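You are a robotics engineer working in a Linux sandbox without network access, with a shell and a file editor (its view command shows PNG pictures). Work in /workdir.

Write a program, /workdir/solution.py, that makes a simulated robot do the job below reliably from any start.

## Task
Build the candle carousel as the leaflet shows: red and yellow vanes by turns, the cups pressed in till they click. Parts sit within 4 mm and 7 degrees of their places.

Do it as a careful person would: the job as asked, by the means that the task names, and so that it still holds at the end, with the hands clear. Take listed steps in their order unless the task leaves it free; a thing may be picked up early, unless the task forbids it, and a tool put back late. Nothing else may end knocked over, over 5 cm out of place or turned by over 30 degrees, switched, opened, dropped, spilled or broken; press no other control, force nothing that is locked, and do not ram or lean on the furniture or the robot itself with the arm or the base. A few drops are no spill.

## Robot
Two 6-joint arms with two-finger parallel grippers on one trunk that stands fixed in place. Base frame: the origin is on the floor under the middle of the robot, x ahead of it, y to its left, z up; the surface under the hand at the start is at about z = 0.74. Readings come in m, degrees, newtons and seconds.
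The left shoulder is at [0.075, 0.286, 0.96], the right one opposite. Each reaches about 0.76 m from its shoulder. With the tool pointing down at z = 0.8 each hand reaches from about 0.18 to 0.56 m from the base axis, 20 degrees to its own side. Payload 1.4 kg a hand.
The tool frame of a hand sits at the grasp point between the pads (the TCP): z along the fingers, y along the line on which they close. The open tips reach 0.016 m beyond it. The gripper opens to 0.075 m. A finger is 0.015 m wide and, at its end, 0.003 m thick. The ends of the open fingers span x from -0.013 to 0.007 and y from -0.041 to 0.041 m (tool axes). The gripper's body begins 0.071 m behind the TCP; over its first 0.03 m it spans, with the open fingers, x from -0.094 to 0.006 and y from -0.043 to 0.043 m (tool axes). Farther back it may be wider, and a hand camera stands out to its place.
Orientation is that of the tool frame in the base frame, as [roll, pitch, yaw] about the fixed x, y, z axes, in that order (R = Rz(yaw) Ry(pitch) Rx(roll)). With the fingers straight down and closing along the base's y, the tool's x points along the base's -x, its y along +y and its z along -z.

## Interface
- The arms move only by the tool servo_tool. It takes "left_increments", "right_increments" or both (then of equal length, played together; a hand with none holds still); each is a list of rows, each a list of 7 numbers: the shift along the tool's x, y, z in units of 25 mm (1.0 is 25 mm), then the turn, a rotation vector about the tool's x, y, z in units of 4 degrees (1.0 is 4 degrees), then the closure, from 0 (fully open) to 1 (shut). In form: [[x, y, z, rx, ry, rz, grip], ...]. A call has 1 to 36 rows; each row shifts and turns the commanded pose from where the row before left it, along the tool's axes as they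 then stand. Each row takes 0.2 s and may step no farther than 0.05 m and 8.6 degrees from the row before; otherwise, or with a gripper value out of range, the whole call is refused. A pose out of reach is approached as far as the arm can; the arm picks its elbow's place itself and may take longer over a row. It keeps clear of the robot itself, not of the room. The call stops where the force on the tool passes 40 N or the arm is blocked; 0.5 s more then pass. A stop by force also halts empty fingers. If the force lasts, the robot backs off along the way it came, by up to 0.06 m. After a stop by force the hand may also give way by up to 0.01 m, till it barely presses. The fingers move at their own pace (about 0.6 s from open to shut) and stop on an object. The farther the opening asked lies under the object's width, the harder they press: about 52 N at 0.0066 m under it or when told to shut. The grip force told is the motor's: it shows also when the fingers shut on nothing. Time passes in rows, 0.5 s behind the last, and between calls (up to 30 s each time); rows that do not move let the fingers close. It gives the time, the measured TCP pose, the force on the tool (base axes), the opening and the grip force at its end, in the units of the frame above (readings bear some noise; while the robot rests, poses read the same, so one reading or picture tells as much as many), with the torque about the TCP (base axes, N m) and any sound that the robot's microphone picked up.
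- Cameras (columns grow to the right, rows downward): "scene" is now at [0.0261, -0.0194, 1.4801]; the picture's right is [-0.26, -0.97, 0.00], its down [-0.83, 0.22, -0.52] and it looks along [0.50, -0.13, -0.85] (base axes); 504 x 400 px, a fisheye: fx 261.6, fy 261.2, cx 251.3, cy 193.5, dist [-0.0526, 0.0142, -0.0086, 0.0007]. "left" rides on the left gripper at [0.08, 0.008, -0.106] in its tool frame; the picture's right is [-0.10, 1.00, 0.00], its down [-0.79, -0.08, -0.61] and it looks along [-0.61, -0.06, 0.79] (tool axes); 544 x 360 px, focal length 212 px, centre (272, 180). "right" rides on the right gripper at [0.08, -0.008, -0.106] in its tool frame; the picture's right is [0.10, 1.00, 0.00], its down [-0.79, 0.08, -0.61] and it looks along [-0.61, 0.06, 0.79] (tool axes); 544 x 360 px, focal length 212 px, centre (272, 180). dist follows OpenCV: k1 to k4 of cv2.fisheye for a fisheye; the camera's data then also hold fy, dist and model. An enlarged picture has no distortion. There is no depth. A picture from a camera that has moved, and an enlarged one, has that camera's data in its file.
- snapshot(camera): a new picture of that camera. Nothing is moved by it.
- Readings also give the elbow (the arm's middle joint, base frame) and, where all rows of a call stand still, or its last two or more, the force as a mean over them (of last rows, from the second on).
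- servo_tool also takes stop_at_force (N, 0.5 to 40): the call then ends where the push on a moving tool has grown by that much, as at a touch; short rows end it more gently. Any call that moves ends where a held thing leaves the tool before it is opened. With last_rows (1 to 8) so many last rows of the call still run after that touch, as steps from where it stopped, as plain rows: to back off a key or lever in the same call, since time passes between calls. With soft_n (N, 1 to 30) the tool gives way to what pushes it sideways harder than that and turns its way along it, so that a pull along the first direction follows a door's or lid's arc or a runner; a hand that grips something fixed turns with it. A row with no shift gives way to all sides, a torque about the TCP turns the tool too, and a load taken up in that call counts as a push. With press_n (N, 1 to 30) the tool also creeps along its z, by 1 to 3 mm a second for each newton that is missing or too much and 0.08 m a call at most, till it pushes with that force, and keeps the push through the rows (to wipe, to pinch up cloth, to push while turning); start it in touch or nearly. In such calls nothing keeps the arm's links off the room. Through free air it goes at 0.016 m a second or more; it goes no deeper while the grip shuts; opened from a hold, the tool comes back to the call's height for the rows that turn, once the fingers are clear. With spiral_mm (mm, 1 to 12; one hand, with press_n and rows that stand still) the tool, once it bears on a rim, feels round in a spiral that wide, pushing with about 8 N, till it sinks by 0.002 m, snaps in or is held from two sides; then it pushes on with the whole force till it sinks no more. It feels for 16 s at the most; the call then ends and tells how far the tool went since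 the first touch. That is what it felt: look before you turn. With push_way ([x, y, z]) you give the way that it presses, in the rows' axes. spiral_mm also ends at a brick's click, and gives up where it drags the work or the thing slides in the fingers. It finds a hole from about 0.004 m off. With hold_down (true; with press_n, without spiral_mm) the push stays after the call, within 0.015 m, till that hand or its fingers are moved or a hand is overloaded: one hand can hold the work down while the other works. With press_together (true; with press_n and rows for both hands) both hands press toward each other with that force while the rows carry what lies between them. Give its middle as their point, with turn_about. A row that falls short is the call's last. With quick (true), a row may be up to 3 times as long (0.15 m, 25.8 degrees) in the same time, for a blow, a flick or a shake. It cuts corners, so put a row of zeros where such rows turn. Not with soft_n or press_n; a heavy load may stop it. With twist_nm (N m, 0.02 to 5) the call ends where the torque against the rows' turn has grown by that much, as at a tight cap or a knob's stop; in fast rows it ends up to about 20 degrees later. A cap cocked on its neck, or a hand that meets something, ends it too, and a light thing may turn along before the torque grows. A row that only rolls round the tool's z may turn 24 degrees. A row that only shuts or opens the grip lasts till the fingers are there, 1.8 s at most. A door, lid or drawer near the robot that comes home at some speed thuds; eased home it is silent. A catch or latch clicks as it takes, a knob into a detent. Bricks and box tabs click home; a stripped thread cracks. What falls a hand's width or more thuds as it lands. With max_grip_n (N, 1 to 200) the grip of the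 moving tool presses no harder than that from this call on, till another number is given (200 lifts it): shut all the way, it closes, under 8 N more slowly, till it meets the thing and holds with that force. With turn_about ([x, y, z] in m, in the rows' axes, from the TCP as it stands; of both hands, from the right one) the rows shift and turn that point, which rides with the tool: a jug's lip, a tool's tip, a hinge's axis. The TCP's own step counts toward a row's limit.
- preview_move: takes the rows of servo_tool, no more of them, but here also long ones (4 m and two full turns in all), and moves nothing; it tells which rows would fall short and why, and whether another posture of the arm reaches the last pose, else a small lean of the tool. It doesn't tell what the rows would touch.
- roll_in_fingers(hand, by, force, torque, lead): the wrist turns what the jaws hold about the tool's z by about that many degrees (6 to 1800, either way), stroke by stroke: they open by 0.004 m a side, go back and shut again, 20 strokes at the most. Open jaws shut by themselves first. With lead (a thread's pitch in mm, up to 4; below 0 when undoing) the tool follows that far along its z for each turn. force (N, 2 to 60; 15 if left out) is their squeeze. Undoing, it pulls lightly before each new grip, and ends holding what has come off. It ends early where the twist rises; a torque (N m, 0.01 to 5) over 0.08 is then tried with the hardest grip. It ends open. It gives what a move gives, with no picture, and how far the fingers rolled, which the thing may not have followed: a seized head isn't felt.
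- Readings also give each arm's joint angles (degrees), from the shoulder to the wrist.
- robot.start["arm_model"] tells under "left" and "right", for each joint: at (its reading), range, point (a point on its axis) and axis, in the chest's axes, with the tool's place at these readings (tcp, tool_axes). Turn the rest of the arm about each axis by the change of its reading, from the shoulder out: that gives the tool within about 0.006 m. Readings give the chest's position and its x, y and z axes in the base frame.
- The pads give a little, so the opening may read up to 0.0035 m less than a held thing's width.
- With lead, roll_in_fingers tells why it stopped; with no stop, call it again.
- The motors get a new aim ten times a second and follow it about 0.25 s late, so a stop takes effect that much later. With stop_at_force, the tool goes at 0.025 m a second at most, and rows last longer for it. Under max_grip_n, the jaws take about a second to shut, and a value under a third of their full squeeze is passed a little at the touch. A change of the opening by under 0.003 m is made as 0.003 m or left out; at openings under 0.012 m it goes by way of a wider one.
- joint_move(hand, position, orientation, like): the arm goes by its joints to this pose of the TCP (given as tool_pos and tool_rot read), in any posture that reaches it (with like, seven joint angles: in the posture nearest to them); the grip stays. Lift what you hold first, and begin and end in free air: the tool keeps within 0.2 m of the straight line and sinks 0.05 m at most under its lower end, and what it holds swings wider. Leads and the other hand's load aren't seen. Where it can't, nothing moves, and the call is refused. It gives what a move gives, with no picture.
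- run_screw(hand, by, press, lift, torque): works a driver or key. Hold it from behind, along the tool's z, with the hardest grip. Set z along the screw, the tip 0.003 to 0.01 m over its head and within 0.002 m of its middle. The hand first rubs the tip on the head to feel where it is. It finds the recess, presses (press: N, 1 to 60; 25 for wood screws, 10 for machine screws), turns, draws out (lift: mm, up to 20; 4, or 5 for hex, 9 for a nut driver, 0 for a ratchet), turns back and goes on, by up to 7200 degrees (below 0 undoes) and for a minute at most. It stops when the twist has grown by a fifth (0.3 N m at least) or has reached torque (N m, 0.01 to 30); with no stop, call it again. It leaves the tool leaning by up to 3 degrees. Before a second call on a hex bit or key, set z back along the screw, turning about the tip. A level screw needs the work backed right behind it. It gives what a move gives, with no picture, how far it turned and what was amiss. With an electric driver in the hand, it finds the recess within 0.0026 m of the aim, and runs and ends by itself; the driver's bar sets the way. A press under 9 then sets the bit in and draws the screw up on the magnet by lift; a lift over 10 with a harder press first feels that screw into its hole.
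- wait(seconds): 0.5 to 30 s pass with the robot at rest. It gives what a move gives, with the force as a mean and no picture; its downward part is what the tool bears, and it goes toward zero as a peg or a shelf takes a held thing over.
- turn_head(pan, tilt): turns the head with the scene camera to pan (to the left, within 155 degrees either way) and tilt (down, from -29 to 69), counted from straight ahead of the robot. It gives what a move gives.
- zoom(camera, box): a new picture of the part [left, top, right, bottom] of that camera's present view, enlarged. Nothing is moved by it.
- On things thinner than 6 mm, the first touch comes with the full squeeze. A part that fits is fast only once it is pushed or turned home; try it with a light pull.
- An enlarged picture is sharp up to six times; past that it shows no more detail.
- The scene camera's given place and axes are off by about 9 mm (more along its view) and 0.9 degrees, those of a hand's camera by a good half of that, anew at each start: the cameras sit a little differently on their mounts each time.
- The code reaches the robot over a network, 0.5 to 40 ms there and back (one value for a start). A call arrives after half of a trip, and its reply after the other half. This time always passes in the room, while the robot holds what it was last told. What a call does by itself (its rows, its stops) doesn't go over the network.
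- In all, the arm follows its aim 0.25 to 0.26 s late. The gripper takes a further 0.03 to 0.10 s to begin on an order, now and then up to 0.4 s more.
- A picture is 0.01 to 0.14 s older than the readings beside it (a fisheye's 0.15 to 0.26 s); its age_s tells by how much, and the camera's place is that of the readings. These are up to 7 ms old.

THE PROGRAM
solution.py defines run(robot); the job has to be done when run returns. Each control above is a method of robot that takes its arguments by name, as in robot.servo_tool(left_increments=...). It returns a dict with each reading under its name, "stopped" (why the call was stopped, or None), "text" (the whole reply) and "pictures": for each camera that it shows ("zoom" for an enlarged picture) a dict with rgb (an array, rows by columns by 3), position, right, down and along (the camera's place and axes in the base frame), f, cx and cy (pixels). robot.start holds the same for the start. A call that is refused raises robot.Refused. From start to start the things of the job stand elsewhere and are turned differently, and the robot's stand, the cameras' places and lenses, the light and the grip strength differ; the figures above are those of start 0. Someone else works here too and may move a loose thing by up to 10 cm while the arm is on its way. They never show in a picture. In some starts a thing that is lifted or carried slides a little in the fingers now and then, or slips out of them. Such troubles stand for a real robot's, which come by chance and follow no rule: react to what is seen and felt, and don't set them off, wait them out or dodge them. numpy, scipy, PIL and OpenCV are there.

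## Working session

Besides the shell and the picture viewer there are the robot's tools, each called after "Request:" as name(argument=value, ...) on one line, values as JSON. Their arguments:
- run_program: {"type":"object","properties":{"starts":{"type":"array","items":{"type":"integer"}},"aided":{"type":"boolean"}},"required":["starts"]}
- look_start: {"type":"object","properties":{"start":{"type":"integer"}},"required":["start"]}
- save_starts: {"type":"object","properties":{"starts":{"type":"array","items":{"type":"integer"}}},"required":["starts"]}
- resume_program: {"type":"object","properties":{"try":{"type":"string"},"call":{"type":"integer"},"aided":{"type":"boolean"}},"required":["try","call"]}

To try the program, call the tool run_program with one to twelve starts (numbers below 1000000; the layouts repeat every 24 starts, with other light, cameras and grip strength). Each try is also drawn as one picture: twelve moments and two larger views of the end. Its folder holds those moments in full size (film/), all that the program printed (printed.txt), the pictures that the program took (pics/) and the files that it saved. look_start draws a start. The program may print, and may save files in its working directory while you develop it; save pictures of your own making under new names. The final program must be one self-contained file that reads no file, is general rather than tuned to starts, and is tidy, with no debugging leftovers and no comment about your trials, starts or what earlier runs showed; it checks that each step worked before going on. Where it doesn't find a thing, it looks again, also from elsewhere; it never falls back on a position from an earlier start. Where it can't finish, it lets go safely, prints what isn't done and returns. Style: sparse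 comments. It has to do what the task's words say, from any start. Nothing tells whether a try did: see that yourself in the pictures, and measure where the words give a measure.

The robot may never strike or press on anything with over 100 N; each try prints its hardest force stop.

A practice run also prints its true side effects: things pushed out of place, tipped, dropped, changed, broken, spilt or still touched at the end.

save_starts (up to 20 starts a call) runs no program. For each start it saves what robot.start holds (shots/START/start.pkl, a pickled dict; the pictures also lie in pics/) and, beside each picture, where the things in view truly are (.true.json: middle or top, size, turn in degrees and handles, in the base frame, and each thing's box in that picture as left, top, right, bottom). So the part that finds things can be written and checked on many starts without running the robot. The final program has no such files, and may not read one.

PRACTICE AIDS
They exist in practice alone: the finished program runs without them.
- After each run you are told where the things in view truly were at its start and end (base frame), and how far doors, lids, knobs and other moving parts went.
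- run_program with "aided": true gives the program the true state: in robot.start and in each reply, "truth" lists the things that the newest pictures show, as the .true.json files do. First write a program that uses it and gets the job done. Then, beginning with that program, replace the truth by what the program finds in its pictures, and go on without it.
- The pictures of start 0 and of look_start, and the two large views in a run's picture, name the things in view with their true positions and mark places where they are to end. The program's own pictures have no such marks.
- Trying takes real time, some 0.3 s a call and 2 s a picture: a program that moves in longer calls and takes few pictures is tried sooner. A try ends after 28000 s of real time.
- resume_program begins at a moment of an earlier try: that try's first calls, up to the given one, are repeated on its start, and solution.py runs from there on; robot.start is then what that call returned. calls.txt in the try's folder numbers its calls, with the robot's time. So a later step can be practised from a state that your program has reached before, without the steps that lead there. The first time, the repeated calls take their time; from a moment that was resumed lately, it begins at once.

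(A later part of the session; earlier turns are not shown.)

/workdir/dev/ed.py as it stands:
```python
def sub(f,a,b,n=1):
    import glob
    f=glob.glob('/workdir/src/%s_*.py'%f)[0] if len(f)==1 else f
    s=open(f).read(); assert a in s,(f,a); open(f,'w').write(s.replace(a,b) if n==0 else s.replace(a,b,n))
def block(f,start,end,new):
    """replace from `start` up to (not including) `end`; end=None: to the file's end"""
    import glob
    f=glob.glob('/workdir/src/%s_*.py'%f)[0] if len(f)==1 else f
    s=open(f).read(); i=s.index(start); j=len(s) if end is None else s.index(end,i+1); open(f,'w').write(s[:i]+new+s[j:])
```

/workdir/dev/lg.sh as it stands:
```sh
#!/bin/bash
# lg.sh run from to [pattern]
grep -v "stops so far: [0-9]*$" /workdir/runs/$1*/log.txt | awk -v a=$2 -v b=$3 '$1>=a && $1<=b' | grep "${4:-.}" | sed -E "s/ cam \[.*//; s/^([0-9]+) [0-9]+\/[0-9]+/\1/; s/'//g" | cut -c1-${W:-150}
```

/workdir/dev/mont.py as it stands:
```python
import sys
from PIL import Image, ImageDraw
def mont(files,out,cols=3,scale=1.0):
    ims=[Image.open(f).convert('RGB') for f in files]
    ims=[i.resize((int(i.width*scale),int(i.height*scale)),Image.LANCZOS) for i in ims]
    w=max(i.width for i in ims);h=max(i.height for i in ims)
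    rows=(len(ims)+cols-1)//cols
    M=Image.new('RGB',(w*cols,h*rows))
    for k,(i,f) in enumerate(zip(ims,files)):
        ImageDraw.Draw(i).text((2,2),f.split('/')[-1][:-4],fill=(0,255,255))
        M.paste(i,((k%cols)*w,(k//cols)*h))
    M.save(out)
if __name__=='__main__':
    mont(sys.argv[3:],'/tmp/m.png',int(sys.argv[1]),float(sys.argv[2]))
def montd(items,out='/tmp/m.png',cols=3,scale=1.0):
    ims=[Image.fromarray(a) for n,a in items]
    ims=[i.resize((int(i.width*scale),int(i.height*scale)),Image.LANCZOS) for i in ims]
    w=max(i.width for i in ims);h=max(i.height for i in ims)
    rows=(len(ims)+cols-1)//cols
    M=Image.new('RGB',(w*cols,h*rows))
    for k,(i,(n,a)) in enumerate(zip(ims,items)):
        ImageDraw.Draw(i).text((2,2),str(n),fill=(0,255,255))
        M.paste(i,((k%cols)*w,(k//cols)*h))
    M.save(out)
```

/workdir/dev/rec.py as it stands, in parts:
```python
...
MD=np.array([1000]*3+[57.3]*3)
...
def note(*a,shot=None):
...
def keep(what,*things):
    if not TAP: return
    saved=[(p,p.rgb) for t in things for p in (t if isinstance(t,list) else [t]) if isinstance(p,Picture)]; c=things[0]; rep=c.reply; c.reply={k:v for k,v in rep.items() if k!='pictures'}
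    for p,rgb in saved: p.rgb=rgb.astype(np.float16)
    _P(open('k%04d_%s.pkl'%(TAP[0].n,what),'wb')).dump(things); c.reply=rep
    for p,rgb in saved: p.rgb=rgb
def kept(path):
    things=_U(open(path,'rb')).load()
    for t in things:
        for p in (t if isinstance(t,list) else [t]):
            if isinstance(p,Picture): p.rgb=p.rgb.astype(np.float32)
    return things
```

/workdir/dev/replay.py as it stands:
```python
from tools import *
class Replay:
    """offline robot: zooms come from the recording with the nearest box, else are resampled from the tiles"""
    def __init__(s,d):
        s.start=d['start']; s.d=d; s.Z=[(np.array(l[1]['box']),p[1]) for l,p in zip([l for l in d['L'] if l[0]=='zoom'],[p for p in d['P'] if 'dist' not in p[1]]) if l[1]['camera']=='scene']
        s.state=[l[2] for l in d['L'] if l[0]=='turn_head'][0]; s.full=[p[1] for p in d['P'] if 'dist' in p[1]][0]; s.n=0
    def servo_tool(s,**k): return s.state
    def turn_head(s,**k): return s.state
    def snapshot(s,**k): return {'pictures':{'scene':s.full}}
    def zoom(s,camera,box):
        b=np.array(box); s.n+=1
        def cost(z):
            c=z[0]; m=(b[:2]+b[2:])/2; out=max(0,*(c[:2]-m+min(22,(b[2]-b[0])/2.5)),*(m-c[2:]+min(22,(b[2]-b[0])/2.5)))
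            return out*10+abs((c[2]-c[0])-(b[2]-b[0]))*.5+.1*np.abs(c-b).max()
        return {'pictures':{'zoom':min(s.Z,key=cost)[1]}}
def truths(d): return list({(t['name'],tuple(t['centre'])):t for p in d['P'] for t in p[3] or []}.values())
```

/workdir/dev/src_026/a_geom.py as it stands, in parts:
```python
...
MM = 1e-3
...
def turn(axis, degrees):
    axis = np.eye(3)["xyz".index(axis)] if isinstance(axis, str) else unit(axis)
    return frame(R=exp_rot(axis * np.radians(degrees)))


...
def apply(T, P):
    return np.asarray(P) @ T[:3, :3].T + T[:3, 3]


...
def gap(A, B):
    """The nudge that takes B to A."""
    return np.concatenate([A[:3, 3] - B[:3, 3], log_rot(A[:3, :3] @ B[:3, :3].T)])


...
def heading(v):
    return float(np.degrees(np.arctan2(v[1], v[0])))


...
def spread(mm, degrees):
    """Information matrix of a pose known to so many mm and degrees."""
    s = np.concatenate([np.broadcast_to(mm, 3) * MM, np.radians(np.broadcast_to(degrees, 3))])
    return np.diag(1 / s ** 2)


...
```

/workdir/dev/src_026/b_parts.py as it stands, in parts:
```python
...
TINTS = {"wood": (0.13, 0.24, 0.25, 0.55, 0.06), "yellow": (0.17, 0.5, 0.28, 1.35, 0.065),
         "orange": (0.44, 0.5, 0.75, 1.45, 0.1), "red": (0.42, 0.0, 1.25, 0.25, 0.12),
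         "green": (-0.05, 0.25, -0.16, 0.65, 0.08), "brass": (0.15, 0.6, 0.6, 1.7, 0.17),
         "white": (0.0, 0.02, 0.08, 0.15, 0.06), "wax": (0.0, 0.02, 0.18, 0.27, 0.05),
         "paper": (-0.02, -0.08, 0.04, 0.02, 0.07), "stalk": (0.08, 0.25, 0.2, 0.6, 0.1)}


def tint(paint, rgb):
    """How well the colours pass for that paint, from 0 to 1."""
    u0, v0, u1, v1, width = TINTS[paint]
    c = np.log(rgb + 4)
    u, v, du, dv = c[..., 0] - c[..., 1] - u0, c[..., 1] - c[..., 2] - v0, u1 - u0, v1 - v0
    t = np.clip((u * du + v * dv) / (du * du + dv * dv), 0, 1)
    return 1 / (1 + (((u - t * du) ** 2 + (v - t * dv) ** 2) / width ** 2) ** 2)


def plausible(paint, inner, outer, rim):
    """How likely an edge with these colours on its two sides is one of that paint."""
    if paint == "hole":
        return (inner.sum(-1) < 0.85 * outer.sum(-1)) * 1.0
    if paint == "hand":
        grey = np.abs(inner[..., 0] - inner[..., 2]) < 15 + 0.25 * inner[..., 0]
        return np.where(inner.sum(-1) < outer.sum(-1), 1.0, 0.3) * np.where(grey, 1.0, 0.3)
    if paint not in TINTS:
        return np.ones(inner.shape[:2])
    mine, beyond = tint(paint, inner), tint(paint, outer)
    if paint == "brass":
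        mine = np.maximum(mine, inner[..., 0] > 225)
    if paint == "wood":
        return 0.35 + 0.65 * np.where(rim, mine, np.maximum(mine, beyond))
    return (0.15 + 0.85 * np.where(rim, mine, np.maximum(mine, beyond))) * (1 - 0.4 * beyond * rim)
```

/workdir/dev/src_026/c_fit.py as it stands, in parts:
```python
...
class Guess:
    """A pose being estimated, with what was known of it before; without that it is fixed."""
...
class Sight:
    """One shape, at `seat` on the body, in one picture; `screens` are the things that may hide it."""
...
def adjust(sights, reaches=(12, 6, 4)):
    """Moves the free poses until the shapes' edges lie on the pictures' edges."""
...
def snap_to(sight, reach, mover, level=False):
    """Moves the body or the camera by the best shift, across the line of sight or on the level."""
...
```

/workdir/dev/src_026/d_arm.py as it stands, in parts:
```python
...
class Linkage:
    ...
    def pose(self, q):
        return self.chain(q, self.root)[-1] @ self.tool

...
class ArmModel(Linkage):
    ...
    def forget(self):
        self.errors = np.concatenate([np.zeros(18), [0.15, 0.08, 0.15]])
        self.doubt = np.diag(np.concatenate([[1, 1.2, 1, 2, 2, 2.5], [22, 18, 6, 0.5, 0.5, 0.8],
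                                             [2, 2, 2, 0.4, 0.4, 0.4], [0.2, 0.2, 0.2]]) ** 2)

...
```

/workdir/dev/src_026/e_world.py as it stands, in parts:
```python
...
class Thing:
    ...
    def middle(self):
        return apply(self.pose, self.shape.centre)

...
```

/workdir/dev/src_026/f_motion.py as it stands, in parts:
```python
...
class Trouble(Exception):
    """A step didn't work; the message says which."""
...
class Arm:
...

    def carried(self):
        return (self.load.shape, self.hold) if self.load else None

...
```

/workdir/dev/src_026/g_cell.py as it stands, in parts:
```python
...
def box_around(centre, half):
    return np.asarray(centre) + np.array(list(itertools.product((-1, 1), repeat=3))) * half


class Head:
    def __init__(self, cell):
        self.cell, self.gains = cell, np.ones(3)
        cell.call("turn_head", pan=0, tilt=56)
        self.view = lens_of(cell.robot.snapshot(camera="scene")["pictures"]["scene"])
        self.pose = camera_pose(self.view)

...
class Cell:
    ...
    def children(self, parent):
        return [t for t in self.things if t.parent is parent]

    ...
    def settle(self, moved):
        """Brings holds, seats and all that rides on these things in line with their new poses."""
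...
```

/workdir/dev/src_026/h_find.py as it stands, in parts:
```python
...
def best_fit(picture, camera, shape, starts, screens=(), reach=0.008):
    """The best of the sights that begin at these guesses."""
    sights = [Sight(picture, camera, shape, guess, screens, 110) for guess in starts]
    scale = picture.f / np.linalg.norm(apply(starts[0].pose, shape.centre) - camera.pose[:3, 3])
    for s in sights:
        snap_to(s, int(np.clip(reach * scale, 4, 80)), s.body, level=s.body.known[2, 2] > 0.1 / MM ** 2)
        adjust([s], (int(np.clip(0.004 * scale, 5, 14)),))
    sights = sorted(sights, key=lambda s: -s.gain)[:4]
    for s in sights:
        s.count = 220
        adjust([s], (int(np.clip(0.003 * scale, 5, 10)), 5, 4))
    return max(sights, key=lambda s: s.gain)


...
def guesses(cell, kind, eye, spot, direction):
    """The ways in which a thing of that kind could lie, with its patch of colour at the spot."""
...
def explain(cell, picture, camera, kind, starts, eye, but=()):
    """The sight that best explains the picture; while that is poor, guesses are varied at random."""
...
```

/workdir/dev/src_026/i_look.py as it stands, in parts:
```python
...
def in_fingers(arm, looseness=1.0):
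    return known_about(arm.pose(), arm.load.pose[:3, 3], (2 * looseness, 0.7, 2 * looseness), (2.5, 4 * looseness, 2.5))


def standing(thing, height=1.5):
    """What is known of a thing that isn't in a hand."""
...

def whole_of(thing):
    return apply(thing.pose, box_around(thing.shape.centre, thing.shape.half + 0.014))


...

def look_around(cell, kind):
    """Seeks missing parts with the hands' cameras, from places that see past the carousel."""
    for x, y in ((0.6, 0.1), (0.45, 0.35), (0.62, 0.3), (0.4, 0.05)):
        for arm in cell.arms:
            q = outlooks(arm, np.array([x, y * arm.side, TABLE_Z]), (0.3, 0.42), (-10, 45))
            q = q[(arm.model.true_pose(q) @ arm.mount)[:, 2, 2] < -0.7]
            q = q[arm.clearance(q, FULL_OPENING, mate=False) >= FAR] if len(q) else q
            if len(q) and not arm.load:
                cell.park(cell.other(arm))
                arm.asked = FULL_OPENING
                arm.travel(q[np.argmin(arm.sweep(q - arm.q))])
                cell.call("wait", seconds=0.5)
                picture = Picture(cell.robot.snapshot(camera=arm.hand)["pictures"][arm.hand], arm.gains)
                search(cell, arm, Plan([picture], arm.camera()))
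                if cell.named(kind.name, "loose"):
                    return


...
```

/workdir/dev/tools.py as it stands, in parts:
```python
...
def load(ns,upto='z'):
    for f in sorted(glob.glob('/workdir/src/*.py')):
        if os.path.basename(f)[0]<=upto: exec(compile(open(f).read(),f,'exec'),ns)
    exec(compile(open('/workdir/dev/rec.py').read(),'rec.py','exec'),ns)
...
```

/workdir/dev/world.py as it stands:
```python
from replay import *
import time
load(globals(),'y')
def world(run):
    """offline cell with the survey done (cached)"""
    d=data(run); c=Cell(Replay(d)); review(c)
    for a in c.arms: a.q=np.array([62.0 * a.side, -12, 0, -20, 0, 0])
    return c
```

```bash
cd /workdir/dev; export OMP_NUM_THREADS=1; cat > e_tmp.py <<'E'
from ed import *
sub('b','"orange": (0.44, 0.5, 0.75, 1.45, 0.1)','"orange": (0.45, 0.44, 0.76, 1.42, 0.1)')
sub('b','"stalk": (0.08, 0.25, 0.2, 0.6, 0.1)','"stalk": (0.15, 0.3, 0.4, 0.5, 0.1)')
sub('b','def tint(paint, rgb):','def tint(paint, rgb, slack=1.0):')
sub('b','/ width ** 2) ** 2)','/ (slack * width) ** 2) ** 2)')
sub('b','mine, beyond = tint(paint, inner), tint(paint, outer)','mine, beyond = tint(paint, inner, 1.3), tint(paint, outer)')
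E
python3 e_tmp.py; sed -i "s/^for name,pl,tt in .*/for name,pl,tt in (('new',old,{}),):/" t_col.py; python3 t_col.py; cd ..; grep -h "closer" runs/02[346]*/log.txt /dev/null -H | sed -E 's/runs\/(.*)\/log.txt:([0-9]+) [^ ]*/\1 \2/' | python3 -c "
import sys,numpy as np
for l in sys.stdin:
    w=l.replace('[',' ').replace(']',' ').split(); v=np.array(w[-7:],float)
    if v[0]<.45 or np.abs(v[1:4]).max()>7 or np.abs(v[4:6]).max()>6: print(l.strip())"
```

```text
new
   turntable 13 true [0.52 0.67 0.72 0.75] false [0.06 0.09 0.11]
   pumpkin 50 true [0.06 0.23 0.61 0.69] false [0.04 0.12 0.16]
   cup 44 true [0.61 0.65 0.68 0.77] false [0.03 0.05 0.07]
   candle 36 true [0.48 0.52 0.55 0.60] false [0.13 0.21 0.22]
   hub 17 true [0.10 0.17 0.77 0.81] false [0.14 0.19 0.25]
   vane 86 true [0.44 0.54 0.61 0.71] false [0.08 0.18 0.23]
023_start11 308 closer pumpkin 0.69 [7.1 -3.9 -8.9 0.2 0.1 -23.8]
023_start11 657 closer hub 0.65 [-0.6 55.9 0.6 -0.1 -0.1 9.1]
023_start11 661 closer hub 0.11 [-6.2 11.4 25.8 132.1 36.2 22.3]
023_start11 1245 closer yellow vane 0.32 [-13.2 8.2 3.9 -3.3 -0.8 0.6]
023_start3 262 closer pumpkin 0.01 [15.6 -2.5 7.9 59.5 -49.8 -68.7]
023_start3 853 closer red vane 0.68 [1.3 3.2 7.1 1.6 -0.1 -0.2]
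023_start3 1102 closer yellow vane 0.47 [-8.7 -2.4 4.0 -0.2 -0.0 -0.5]
023_start7 2026 closer red vane 0.46 [-3.6 -9.9 2.0 1.3 -1.2 3.4]
026_start12 179 closer pumpkin 0.04 [31.6 -11.7 7.2 34.9 -78.2 -103.2]
026_start12 257 closer cup 0.75 [-2.1 9.0 5.0 1.4 0.8 -2.5]
026_start13 136 closer pumpkin 0.66 [-0.3 -8.0 3.8 -0.1 1.1 0.9]
026_start13 186 closer pumpkin 0.52 [-0.2 -8.3 4.5 0.6 0.1 0.5]
026_start15 178 closer pumpkin 0.42 [-0.2 -2.3 2.5 0.6 0.1 0.0]
026_start16 402 closer cup 0.47 [-10.7 -1.2 -8.2 -58.9 -82.2 137.5]
026_start16 658 closer red vane 0.68 [-2.6 7.8 5.8 3.1 0.5 0.9]
026_start16 758 closer red vane 0.50 [-12.1 -2.6 4.4 -1.4 0.3 0.5]
026_start16 959 closer yellow vane 0.69 [28.6 19.7 -36.7 -81.8 156.3 31.6]
026_start16 1034 closer yellow vane 0.38 [-3.7 -2.9 2.2 -0.3 0.8 0.0]
026_start16 1044 closer yellow vane 0.21 [102.2 102.9 0.5 -139.1 89.8 -2.9]
026_start17 129 closer pumpkin 0.23 [28.3 -36.3 20.8 26.1 120.0 93.2]
026_start17 139 closer pumpkin 0.36 [-4.4 -6.1 3.8 1.2 -1.0 -0.5]
026_start17 148 closer pumpkin 0.39 [0.6 2.2 1.8 -2.3 -0.7 0.2]
026_start17 157 closer pumpkin 0.37 [-2.0 -4.8 3.2 1.9 -0.2 -0.5]
026_start17 166 closer pumpkin 0.40 [-2.2 -4.0 4.2 0.9 0.7 -1.1]
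026_start17 210 closer pumpkin 0.44 [-2.0 6.0 1.3 -1.7 -0.8 2.5]
026_start17 300 closer pumpkin 0.59 [-1.7 -7.5 1.6 0.2 2.6 -1.6]
026_start17 1025 closer yellow vane 0.12 [-0.4 -1.3 -5.6 -3.8 0.3 2.0]
026_start18 299 closer cup 0.72 [-2.3 7.3 5.0 1.3 0.7 4.0]
026_start18 597 closer hub 0.07 [12.3 -4.9 27.8 126.9 -103.9 -64.9]
026_start19 72 closer turntable 0.74 [-4.0 -9.5 10.1 0.2 1.5 119.8]
026_start19 75 closer turntable 0.75 [3.3 -7.9 4.8 -0.9 -1.3 0.7]
026_start19 132 closer pumpkin 0.13 [34.2 -11.1 6.7 57.7 -52.9 -67.3]
026_start19 141 closer pumpkin 0.57 [-5.3 -12.2 5.7 0.4 0.9 -0.1]
026_start19 195 closer pumpkin 0.16 [43.7 30.3 10.9 68.8 -17.5 -34.1]
026_start19 389 closer cup 0.57 [-0.6 11.3 3.5 0.9 0.5 0.6]
026_start19 1125 closer pumpkin 0.19 [2.2 9.0 5.2 -2.9 -2.3 0.5]
```

```bash
cd /workdir; python3 - <<'E'
import sys; sys.path.insert(0,'dev')
from mont import mont
L=[('023_start11',657),('023_start11',661),('023_start11',1245),('023_start3',262),('026_start12',179),('026_start16',402),('026_start16',758),('026_start16',959),('026_start18',597),('026_start19',72),('026_start19',132),('026_start19',195),('026_start19',691),('026_start19',1125),('026_start14',674),('023_start3',1102)]
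mont(['runs/%s/o%04d_0.jpg'%x for x in L],'/tmp/m.png',4,0.75)
E
```

```text
(no output)
```

View /tmp/m.png

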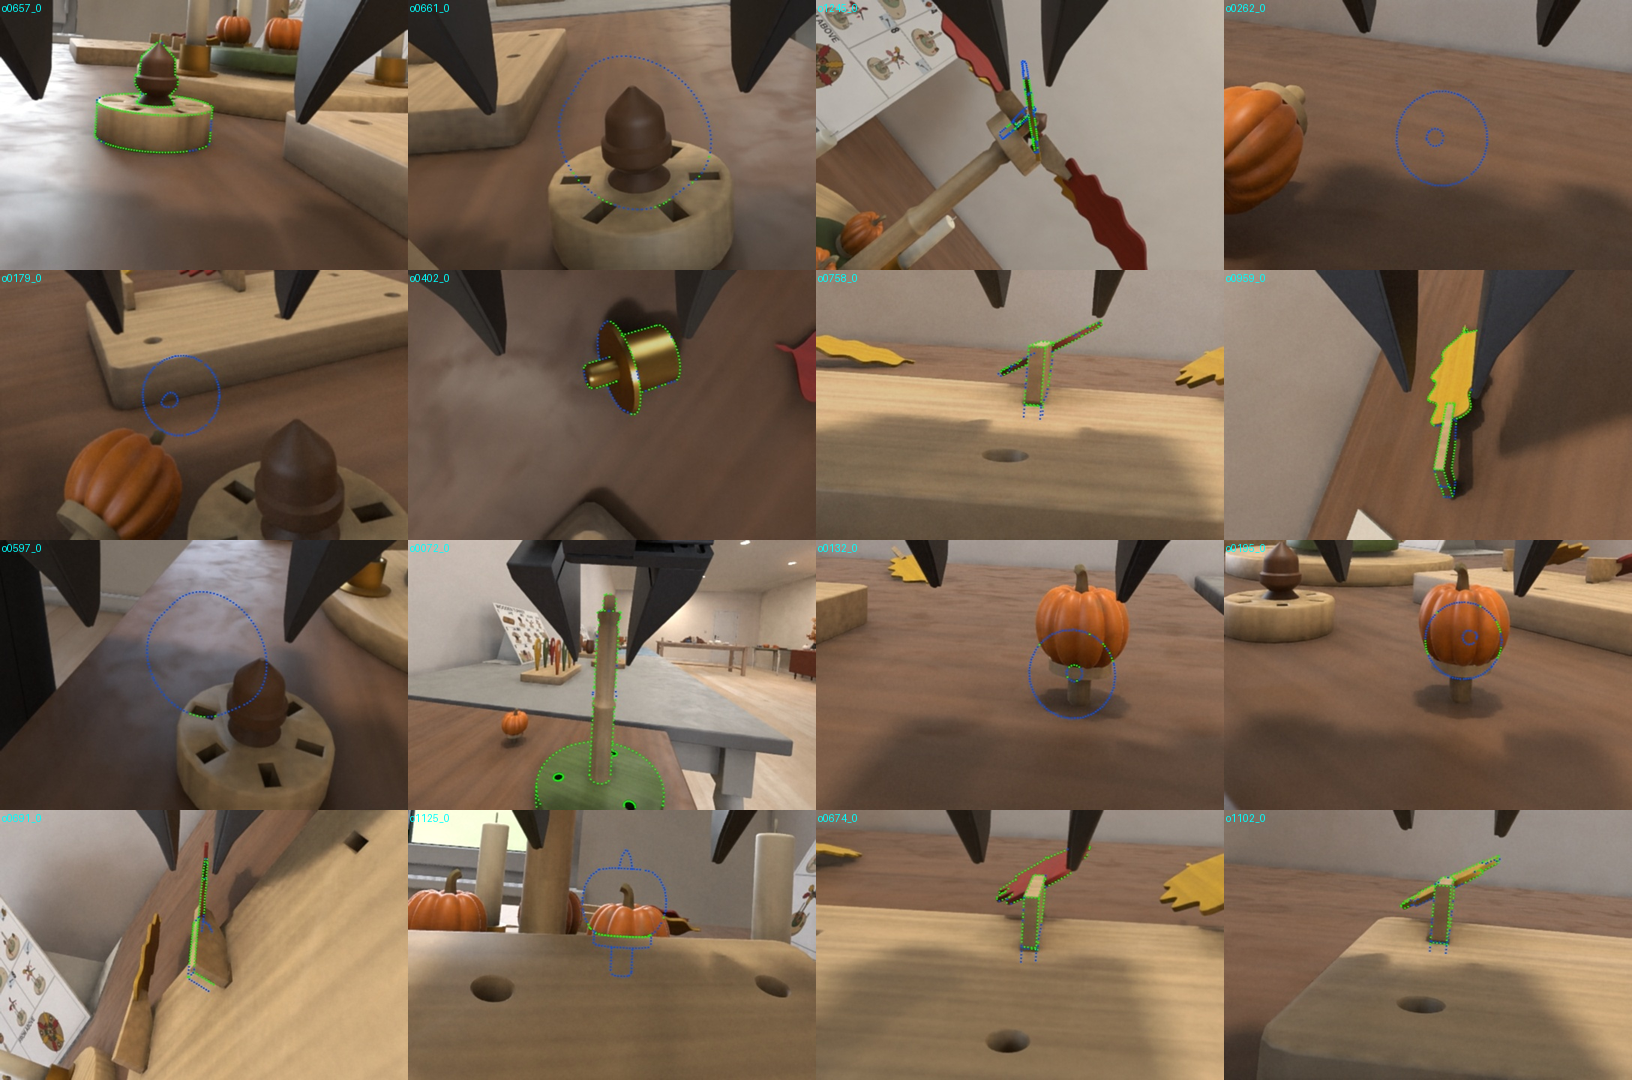

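```bash
cd /workdir/dev; export OMP_NUM_THREADS=1; cat > e_tmp.py <<'E'
from ed import *
block('i','def whole_of(thing):','def look_around(','''def whole_of(thing, margin=0.014):
    return apply(thing.pose, box_around(thing.shape.centre, thing.shape.half + margin))


def observe(cell, viewers, known, focus):
    """Fits things to new pictures of the focus, trusting the first camera's place; gives each thing's score.
    While the fit is poor it searches farther, and tries a load as turned between the pads."""
    pictures = [viewer.picture(focus) for viewer in viewers]
    keep("observe", cell, viewers, known, focus, pictures)  #D
    before = [t.pose for t in known]  #D
    tilts = (-14, 14, -30, 30, -52, 52) if any(thing.state == "held" for thing in known) else ()
    best, scores = None, [0]
    for reach, tilt in [(0, 0), (5, 0), (12, 0)] + [(15, tilt) for tilt in tilts]:
        if min(scores) < (0.5 if tilt else 0.58):
            sights = fit_together(cell, viewers, pictures, known, reach * MM, tilt)
            merit = sum(s.gain - (0.05 * bool(reach) + 0.03 * bool(tilt)) * len(s.points) * s.spacing for s in sights)
            if not best or merit > best[0]:
                counts, marks = np.array([(len(s.points), s.score) for s in sights]).T.reshape(2, len(viewers), -1)
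                best, scores = (merit, sights), (counts * marks).sum(0) / (counts.sum(0) + 15)
                how = reach, tilt, marks, counts  #D
    for thing, sight in zip(known, best[1]):
        thing.pose = sight.body.pose
    cell.settle(known)
    note("observe", [t.name for t in known], scores, *how, *[gap(t.pose, b) * MD for t, b in zip(known, before)], "cam", gap(best[1][-1].camera.pose, best[1][-1].camera.prior) * MD, shot=best[1])  #D
    return scores


def fit_together(cell, viewers, pictures, known, reach, tilt):
    """Sights of each thing in each picture, fitted after a search for shifts of up to `reach`."""
    tilted = {arm.load: arm.pose() @ turn("y", tilt) @ arm.hold for arm in cell.arms if arm.load}
    bodies = {thing: Guess(tilted.get(thing, thing.pose), information) for thing, information in known.items()}
    sights, riders = [], []
    for viewer, picture in zip(viewers, pictures):
        camera = Guess(viewer.camera(), spread(2, 0.3) if sights else None)
        eye = camera.pose[:3, 3]
        for i, (thing, body) in enumerate(bodies.items()):
            screens = cell.screens(eye, thing.middle(), thing.shape.radius, [thing])
            sights.append(Sight(picture, camera, thing.shape, body, screens, 300))
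            own = thing is viewer.load
            landmark = camera.known is not None and not i and (own or thing.state != "held")
            if reach and not (own and tilt and not landmark):
                pixels = min(reach, 5 * MM if own else reach) * picture.f / np.linalg.norm(thing.middle() - eye)
                snap_to(sights[-1], int(np.clip(pixels, 4, 120)), camera if landmark else body)
            riders += [Sight(picture, camera, t.shape, body, cell.screens(eye, t.middle(), t.shape.radius, [t]), 110, t.seat)
                       for t in cell.children(thing) if t not in known and t.name in ("pumpkin", "cup")]
    adjust(sights + riders, (12, 8, 5, 4))
    return sights


def look_closer(cell, arm, thing):
    """Finds from the hand how a loose thing truly lies."""
    picture, camera, eye = arm.picture(whole_of(thing, 0.02)), Guess(arm.camera()), cell.head.camera()[:3, 3]
    keep("closer", cell, arm, thing, picture)  #D
    screens, sights = cell.screens(camera.pose[:3, 3], thing.middle(), thing.shape.radius, [thing]), []
    for reach in (0.008, 0.016, 0.03):
        if not sights or sights[0].score < 0.6:
            sights.append(best_fit(picture, camera, thing.shape, [Guess(thing.pose, standing(thing), 0.12, thing.holder)], screens, reach))
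    sight = max(sights, key=lambda s: s.gain)
    if sight.score < 0.6:
        others = guesses(cell, thing.kind, eye, apply(thing.pose, thing.kind.spot), heading(thing.pose[:, 0]))
        sight = max(sight, explain(cell, picture, camera, thing.kind, others, eye, [thing]), key=lambda s: s.gain)
    note("closer", thing.name, sight.score, gap(sight.body.pose, thing.pose) * MD, shot=[sight])  #D
    if sight.score < 0.4:
        cell.forget(thing)
        raise Trouble(f"the {thing.name} isn't where it was")
    thing.pose, thing.holder = sight.body.pose, sight.body.holder


def look_at_load(cell, arm):
    """Finds how the thing lies in the fingers, which hide too much of it for the hand's camera alone."""
    thing = arm.load
    if not arm.holding() or observe(cell, [arm, cell.head], {thing: in_fingers(arm)}, whole_of(thing, 0.02))[0] < 0.2:
        raise Trouble(f"the {thing.name} isn't in the fingers")


''')
sub('g','''        self.cell, self.gains = cell, np.ones(3)
''','''        self.cell, self.gains, self.load = cell, np.ones(3), None
''')
sub('h','int(np.clip(reach * scale, 4, 80))','int(np.clip(reach * scale, 4, 140))')
sub('f','''    def carried(self):''','''    def holding(self):
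        """Whether the fingers are as far apart as the load is wide; their pads give a little."""
        return self.opening > max(self.width - 0.007, 0.5 * self.width)

    def carried(self):''')
E
python3 e_tmp.py; cat > t_obs.py <<'E'
from world import *
import world as W,glob,collections,sys
part=int(sys.argv[1]); out=[]
for f in sorted(glob.glob('/workdir/runs/%s*/k*_observe.pkl'%(sys.argv[2] if len(sys.argv)>2 else '02[346]')))[part::2]:
    cell,viewers,known,focus,pics=kept(f)
    if cell.head: cell.head.load=None
    for v,p in zip(viewers,pics): v.picture=lambda focus,p=p:p
    got=[]; W.note=lambda *a,**k: got.append(a); t=time.process_time()
    held=[t_.state for t_ in known]
    s=observe(cell,viewers,known,focus); a=got[-1]
    out.append((f.split('/')[3]+':'+f.split('/')[4][1:5],a[1],held,s,a[3],a[4],a[5],a[6],a[7:-2],a[-1],time.process_time()-t))
pickle.dump(out,open('/tmp/obs%d.pkl'%part,'wb'))
E
(python3 t_obs.py 0 & python3 t_obs.py 1; wait) 2>&1 | tail; cat > t_obs2.py <<'E'
import pickle,numpy as np,collections
np.set_printoptions(precision=2,suppress=True,linewidth=220)
O=sorted(pickle.load(open('/tmp/obs0.pkl','rb'))+pickle.load(open('/tmp/obs1.pkl','rb')),key=lambda o:o[0]); R=collections.defaultdict(list)
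for o in O: R[' '.join(n.split()[-1]+'/'+h for n,h in zip(o[1],o[2]))].append(o)
f=lambda v:'['+' '.join('%.0f'%x for x in np.ravel(v))+']'
for k,v in sorted(R.items()):
    S=np.array([o[3] for o in v]); print(k,len(v),np.percentile(S,[0,5,25,50],axis=0).T.round(2).tolist(),'cpu %.1f'%np.mean([o[-1] for o in v]))
    for o in v:
        if min(o[3])<.42 or o[5] or max(np.abs(g[:3]).max() for g in o[8])>9: print('    ',o[0],o[3],o[4],o[5],f(o[6]*100),f(o[7]),*[f(g) for g in o[8]],'cam',f(o[9][:3]))
E
python3 t_obs2.py
```

```text
base/scenery cup/held 128 [[0.48, 0.53, 0.58, 0.65], [0.57, 0.58, 0.62, 0.64]] cpu 0.5
base/scenery cup/set 12 [[0.52, 0.53, 0.61, 0.66], [0.62, 0.64, 0.69, 0.71]] cpu 0.4
base/scenery turntable/held 37 [[0.53, 0.68, 0.78, 0.81], [0.62, 0.63, 0.66, 0.69]] cpu 0.2
base/scenery turntable/set 12 [[0.75, 0.77, 0.81, 0.84], [0.67, 0.67, 0.7, 0.71]] cpu 0.2
cup/held 1 [[0.71, 0.71, 0.71, 0.71]] cpu 0.1
cup/set candle/held 120 [[0.56, 0.6, 0.65, 0.69], [0.49, 0.58, 0.65, 0.69]] cpu 0.3
cup/set candle/set 36 [[0.57, 0.6, 0.66, 0.7], [0.61, 0.62, 0.69, 0.74]] cpu 0.3
hub/set vane/held 187 [[0.43, 0.53, 0.6, 0.66], [0.35, 0.52, 0.63, 0.67]] cpu 0.6
     023_start3:0827 [0.75 0.36] 0 0 [79 55 76 27] [221 154 180 234] [1 1 2 1 -1 1] [-1 -0 2 -1 8 1] cam [1 -0 2]
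     023_start3:0962 [0.64 0.4 ] 0 0 [66 44 69 43] [169 47 143 190] [-1 -0 0 1 3 1] [1 1 -0 0 -1 -0] cam [1 1 -1]
     023_start3:1193 [0.64 0.56] 12 0 [69 44 65 69] [160 105 154 164] [-2 1 -2 1 2 1] [13 0 -5 -2 -1 -7] cam [-3 1 0]
     023_start7:2042 [0.43 0.36] 15 14 [20 59 65 15] [197 215 229 209] [-7 -0 9 2 -2 -0] [-6 -5 3 2 4 11] cam [-4 -1 -11]
     026_start16:0937 [0.55 0.35] 0 0 [52 28 68 39] [142 42 94 204] [1 0 0 -2 4 -0] [1 1 1 4 0 2] cam [1 1 -1]
hub/set vane/set 61 [[0.31, 0.45, 0.58, 0.66], [0.18, 0.46, 0.63, 0.69]] cpu 0.5
     026_start12:0904 [0.45 0.28] 0 0 [62 48 47 12] [22 198 123 231] [4 0 0 -0 0 -10] [7 2 -0 2 -5 -1] cam [2 0 -0]
     026_start16:0950 [0.31 0.18] 12 0 [30 18 41 19] [138 180 76 223] [-3 -4 -0 1 -2 9] [-9 9 0 -4 0 0] cam [-2 2 0]
     026_start17:0996 [0.55 0.32] 0 0 [54 56 62 16] [118 197 145 258] [1 2 0 -1 -1 -11] [-1 1 2 5 -0 -2] cam [2 1 0]
     026_start19:1273 [0.44 0.47] 12 0 [61 10 30 80] [124 191 103 246] [2 4 2 -3 1 13] [-10 10 2 -1 -1 -1] cam [-3 0 0]
turntable/set hub/held 53 [[0.5, 0.56, 0.6, 0.64], [0.55, 0.57, 0.65, 0.69]] cpu 0.5
turntable/set hub/set 14 [[0.51, 0.53, 0.58, 0.64], [0.7, 0.71, 0.74, 0.76]] cpu 0.5
turntable/set pumpkin/held 129 [[0.39, 0.45, 0.5, 0.54], [0.55, 0.6, 0.66, 0.69]] cpu 1.6
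     023_start11:0343 [0.39 0.69] 0 0 [34 70 54 77] [178 184 99 99] [-0 0 -0 1 -0 -0] [-0 -0 0 -0 -1 0] cam [1 -1 1]
     026_start15:0273 [0.4 0.6] 0 0 [34 60 53 69] [185 160 137 101] [0 -1 -0 1 0 -3] [0 -1 0 -0 -0 1] cam [-0 -1 0]
     026_start17:0285 [0.42 0.63] 0 0 [33 64 54 78] [185 167 187 51] [-0 -3 -1 0 0 -5] [0 -1 0 -0 -0 0] cam [-1 -2 -1]
     026_start18:0284 [0.41 0.55] 0 0 [38 62 53 50] [180 170 96 85] [-1 1 -1 -1 0 0] [-0 1 0 1 -0 0] cam [0 1 -2]
     026_start19:0994 [0.41 0.64] 0 0 [44 70 43 65] [216 150 112 77] [-2 -1 -1 -1 -1 -0] [-1 -0 -0 -0 0 0] cam [-3 3 -5]
turntable/set pumpkin/set 37 [[0.4, 0.41, 0.45, 0.49], [0.62, 0.65, 0.68, 0.71]] cpu 1.1
     023_start11:0349 [0.4  0.72] 0 0 [40 76 46 73] [170 219 112 213] [1 0 0 0 1 -1] [-0 0 1 -1 -0 0] cam [2 -2 0]
     026_start14:0284 [0.42 0.71] 0 0 [33 74 56 73] [158 216 135 211] [1 -0 1 0 0 0] [1 -1 2 -0 -1 -0] cam [2 -1 1]
     026_start15:0279 [0.41 0.68] 0 0 [35 73 57 68] [167 222 94 202] [1 -0 0 0 0 -0] [1 -1 1 -0 -0 -0] cam [1 -2 1]
     026_start18:0290 [0.42 0.62] 0 0 [42 72 47 57] [165 216 104 216] [1 -1 1 1 0 -0] [1 0 3 1 -0 1] cam [2 2 0]
vane/held 25 [[0.16, 0.24, 0.5, 0.6]] cpu 0.6
     026_start14:0732 [0.16] 0 0 [13 20] [143 188] [5 -1 2 -3 1 1] cam [4 2 1]
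     026_start14:0751 [0.23] 0 0 [10 45] [183 131] [3 -2 -0 -0 -2 -0] cam [1 1 2]
     026_start14:0766 [0.26] 0 0 [5 56] [178 135] [2 -1 2 -1 -1 1] cam [2 -1 3]
     026_start16:0978 [0.6] 15 14 [71 44] [219 87] [5 -2 -3 -11 -10 -9] cam [-2 1 1]
     026_start16:1010 [0.68] 15 30 [80 44] [228 76] [-5 -12 -13 2 26 -24] cam [1 -4 -4]
     026_start19:1159 [0.66] 12 0 [76 51] [249 115] [3 -6 9 -1 -2 -1] cam [-1 -2 4]
```

```bash
cd /workdir; grep -H "final" runs/02[346]*/log.txt | sed -E 's/runs\/(.*)\/log.txt:([0-9]+) [^ ]*/\1 \2/' | awk '$4>2.5||$5>2.5||$5<-1.5||$6>6' | cut -c1-120; grep -h final runs/02[346]*/log.txt | wc -l; python3 - <<'E'
import sys,glob; sys.path.insert(0,'dev')
from mont import mont
L=[('026_start14',732),('026_start14',766),('026_start16',950),('026_start12',904),('026_start17',996),('026_start19',1273),('023_start7',2042),('026_start16',937)]
mont([f for x in L for f in sorted(glob.glob('runs/%s/o%04d_*.jpg'%x))],'/tmp/m.png',4,0.75)
E
```

```text
023_start11 280 final 3.37 0.23 1.15 ([0.536, 0.003, 0.793], 0, 67.0, [0.768, 0.818])
023_start11 803 final 0.74 3.25 1.09 ([0.514, 0.038, 0.965], 0, 25.0, [0.941, 0.989])
023_start11 847 final 0.37 2.94 0.85 ([0.514, 0.038, 0.965], 0, 26.0, [0.941, 0.989])
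023_start11 1236 final 4.74 -2.12 2.15 ([0.446, 0.065, 0.963], 3, 158.0, [0.939, 0.986])
023_start3 335 final 2.56 0.54 0.55 ([0.486, 0.045, 0.793], 0, 26.0, [0.768, 0.818])
023_start3 686 final 0.13 3.35 0.69 ([0.482, 0.086, 0.965], 0, 152.0, [0.941, 0.989])
023_start3 734 final 1.42 2.77 0.92 ([0.482, 0.086, 0.965], 0, 151.0, [0.941, 0.989])
023_start3 1162 final 2.48 0.45 6.56 ([0.476, 0.012, 0.963], 3, -96.0, [0.939, 0.986])
023_start7 1539 final 3.28 -0.16 0.09 ([0.559, 0.118, 0.766], 0, 60.0, [0.748, 0.783])
023_start7 2016 final 1.97 1.38 6.90 ([0.577, -0.005, 0.962], 3, -31.0, [0.938, 0.987])
023_start8 371 final 4.00 -0.25 0.53 ([0.391, -0.008, 0.766], 0, -96.0, [0.748, 0.783])
026_start12 904 final 7.68 -0.19 11.14 [0.42 0.42] None
026_start13 880 final 4.93 3.18 5.80 [0.56 0.49] None
026_start15 826 final 2.42 2.90 4.99 [0.51 0.55] None
026_start15 887 final 1.73 2.04 7.90 [0.63 0.74] None
026_start16 950 final 8.54 0.96 10.80 [0.31 0.16] None
026_start17 996 final 3.34 1.55 11.82 [0.56 0.48] None
026_start19 1273 final 16.79 -1.10 11.88 [0.49 0.74] None
172
```

View /tmp/m.png

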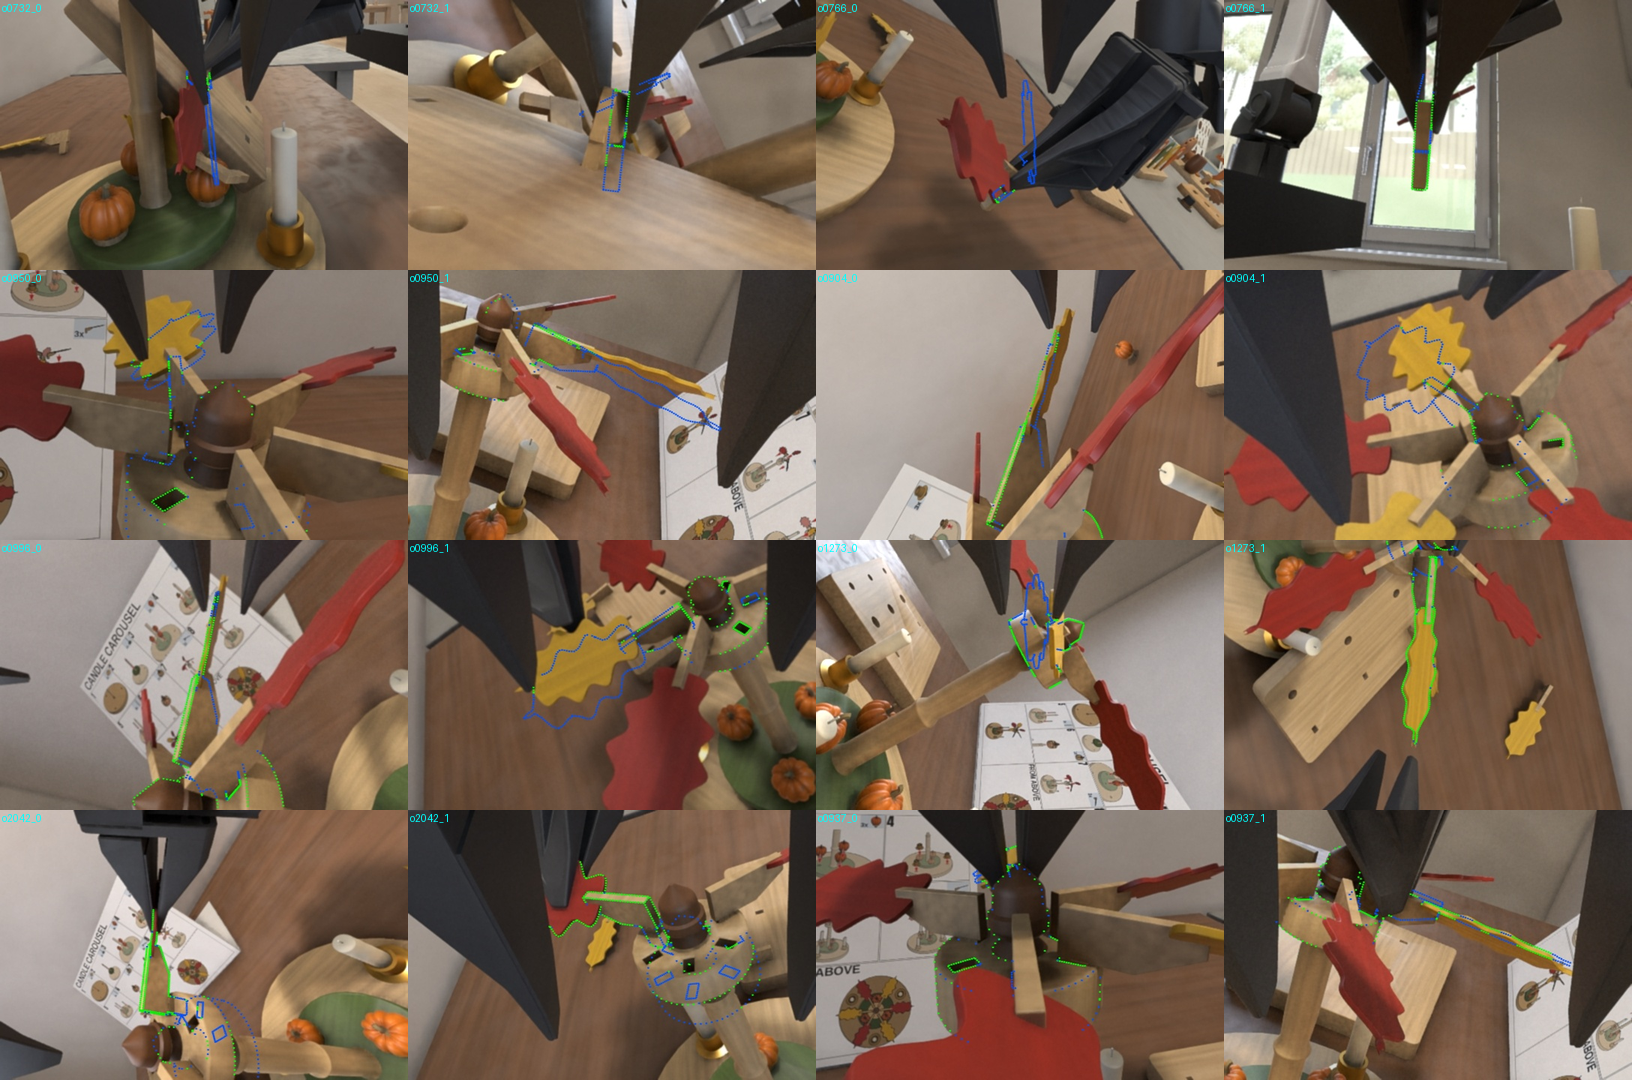

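```bash
cd /workdir; grep -H " gone" runs/02[346]*/log.txt | sed -E 's/runs\/(.*)\/log.txt:([0-9]+) [^ ]*/\1 \2/'; grep -H "seated?" runs/02[346]*/log.txt | sed -E 's/runs\/(.*)\/log.txt:([0-9]+) [^ ]*/\1 \2/' | awk '$(NF-1)>0.3'
```

```text
023_start11 1661 gone pumpkin 0.03
023_start7 2053 gone hub 0.07
023_start7 2053 gone red vane 0.09
026_start14 721 gone candle 0.15
026_start14 721 gone candle 0.10
026_start14 721 gone candle 0.04
026_start14 913 gone pumpkin 0.21
026_start19 714 gone pumpkin 0.05
026_start19 1112 gone pumpkin 0.06
026_start14 721 seated? candle 0.34 87
026_start14 743 seated? candle 0.61 101
026_start14 743 seated? candle 0.81 86
026_start14 913 seated? pumpkin 0.61 31
026_start14 965 seated? pumpkin 0.66 16
026_start19 1112 seated? pumpkin 0.38 17
026_start19 1130 seated? pumpkin 0.34 19
026_start19 1301 seated? pumpkin 0.57 66
026_start19 1301 seated? yellow vane 0.86 182
```

```bash
cd /workdir; python3 - <<'E'
import sys,glob; sys.path.insert(0,'dev')
from mont import mont
L=[('023_start11',1661),('026_start14',721),('026_start14',913),('026_start19',714),('026_start19',1112),('026_start19',688),('026_start16',1087),('026_start18',845)]
fs=[sorted(glob.glob('runs/%s/o%04d_*.jpg'%x))[0] for x in L]; print(fs)
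mont(fs,'/tmp/m.png',4,0.9)
E
W=150 dev/lg.sh 026_start19 600 1130 "carousel\|gone\|CRANK" | head -60
```

```text
['runs/023_start11/o1661_0.jpg', 'runs/026_start14/o0721_0.jpg', 'runs/026_start14/o0913_0.jpg', 'runs/026_start19/o0714_0.jpg', 'runs/026_start19/o1112_0.jpg', 'runs/026_start19/o0688_0.jpg', 'runs/026_start16/o1087_0.jpg', 'runs/026_start18/o0845_0.jpg']
635 carousel [0.79 0.63 0.64 0.67 0.67 0.65 0.00 0.65 0.66 0.71 0.62] [0.53 -0.01] [-0.8, 43.4]
688 carousel [0.80 0.63 0.65 0.67 0.67 0.66 0.00 0.62 0.66 0.72 0.62 0.87] [0.53 -0.01] [-0.8, 43.6, -37.6]
714 carousel [0.61 0.60 0.64 0.57 0.73 0.64 0.00 0.55 0.67 0.68 0.05 0.87] [0.53 -0.01] [-0.9, 107.1, -40.6]
714 gone pumpkin 0.05
753 carousel [0.61 0.59 0.64 0.73 0.72 0.67 0.00 0.67 0.71 0.69 0.82 0.74] [0.53 -0.01] [-0.9, 106.6, -43.7]
786 carousel [0.61 0.59 0.63 0.73 0.72 0.68 0.00 0.68 0.71 0.69 0.82 0.74] [0.53 -0.01] [-0.9, 106.6, -43.7]
788 CRANK 160 80 20 right 1.21 [0.55 -0.09 0.96] 58.87
805 carousel [0.61 0.60 0.62 0.73 0.72 0.67 0.00 0.56 0.68 0.69 0.79 0.77] [0.53 -0.01] [-0.8, 106.7, 43.8]
806 CRANK -60 -60 -12 right 1.11 [0.56 0.07 0.97] 49.09
826 carousel [0.61 0.61 0.64 0.76 0.72 0.67 0.00 0.56 0.66 0.69 0.83 0.76] [0.53 -0.01] [-0.9, 76.3, -15.4]
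827 CRANK -100 -80 -14 right 1.32 [0.62 0.01 0.97] 49.09
846 carousel [0.61 0.61 0.63 0.68 0.72 0.67 0.00 0.61 0.44 0.67 0.73 0.69] [0.53 -0.01] [-0.9, 16.0, -103.7]
847 CRANK -40 -40 -17 right 0.67 [0.56 -0.11 0.97] 55.54
865 carousel [0.65 0.61 0.63 0.68 0.72 0.66 0.00 0.62 0.46 0.67 0.80 0.75] [0.53 -0.01] [-0.9, 16.0, -145.4]
866 CRANK -80 -80 -14 right 0.69 [0.49 -0.10 0.97] 31.76
883 carousel [0.59 0.59 0.62 0.70 0.72 0.60 0.00 0.62 0.44 0.66 0.82 0.81] [0.53 -0.01] [-0.9, 16.1, 132.8]
884 CRANK -60 -60 -10 left 0.78 [0.44 0.03 0.97] 34.29
901 carousel [0.61 0.60 0.63 0.70 0.72 0.67 0.00 0.61 0.45 0.66 0.81 0.82] [0.53 -0.01] [-0.9, 15.9, 72.3]
902 CRANK -60 -60 -10 left 1.16 [0.52 0.09 0.97] 49.96
920 carousel [0.61 0.60 0.63 0.70 0.72 0.67 0.00 0.61 0.41 0.68 0.84 0.79] [0.53 -0.01] [-0.9, 13.8, 12.7]
921 CRANK -60 -60 -12 right 1.12 [0.60 0.05 0.96] 49.09
943 carousel [0.61 0.59 0.64 0.72 0.72 0.68 0.00 0.55 0.41 0.64 0.82 0.71] [0.53 -0.01] [-0.9, -27.2, -48.3]
1006 carousel [0.60 0.62 0.64 0.72 0.71 0.68 0.00 0.62 0.56 0.66 0.71 0.82 0.70] [0.53 -0.01] [-0.9, -26.0, -47.1]
1078 carousel [0.61 0.60 0.64 0.75 0.71 0.68 0.00 0.66 0.21 0.65 0.70 0.80 0.72 0.81] [0.53 -0.01] [-0.9, -26.2, -46.3]
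1079 CRANK -120 -80 -12 right 0.78 [0.46 -0.07 0.97] 35.17
1095 carousel [0.62 0.65 0.63 0.72 0.70 0.67 0.00 0.49 0.69 0.42 0.63 0.70 0.71 0.78] [0.53 -0.01] [-0.9, -146.1, -126.9]
1097 CRANK -40 -40 -14 right 0.62 [0.52 -0.11 0.97] 48.74
1112 carousel [0.60 0.62 0.63 0.75 0.71 0.68 0.00 0.43 0.63 0.69 0.06 0.74 0.82 0.80] [0.53 -0.01] [-0.9, 93.8, -166.3]
1112 gone pumpkin 0.06
1130 carousel [0.61 0.63 0.63 0.67 0.71 0.67 0.00 0.62 0.66 0.68 0.75 0.82 0.80] [0.53 -0.01] [-0.9, 93.6, -166.3]
```

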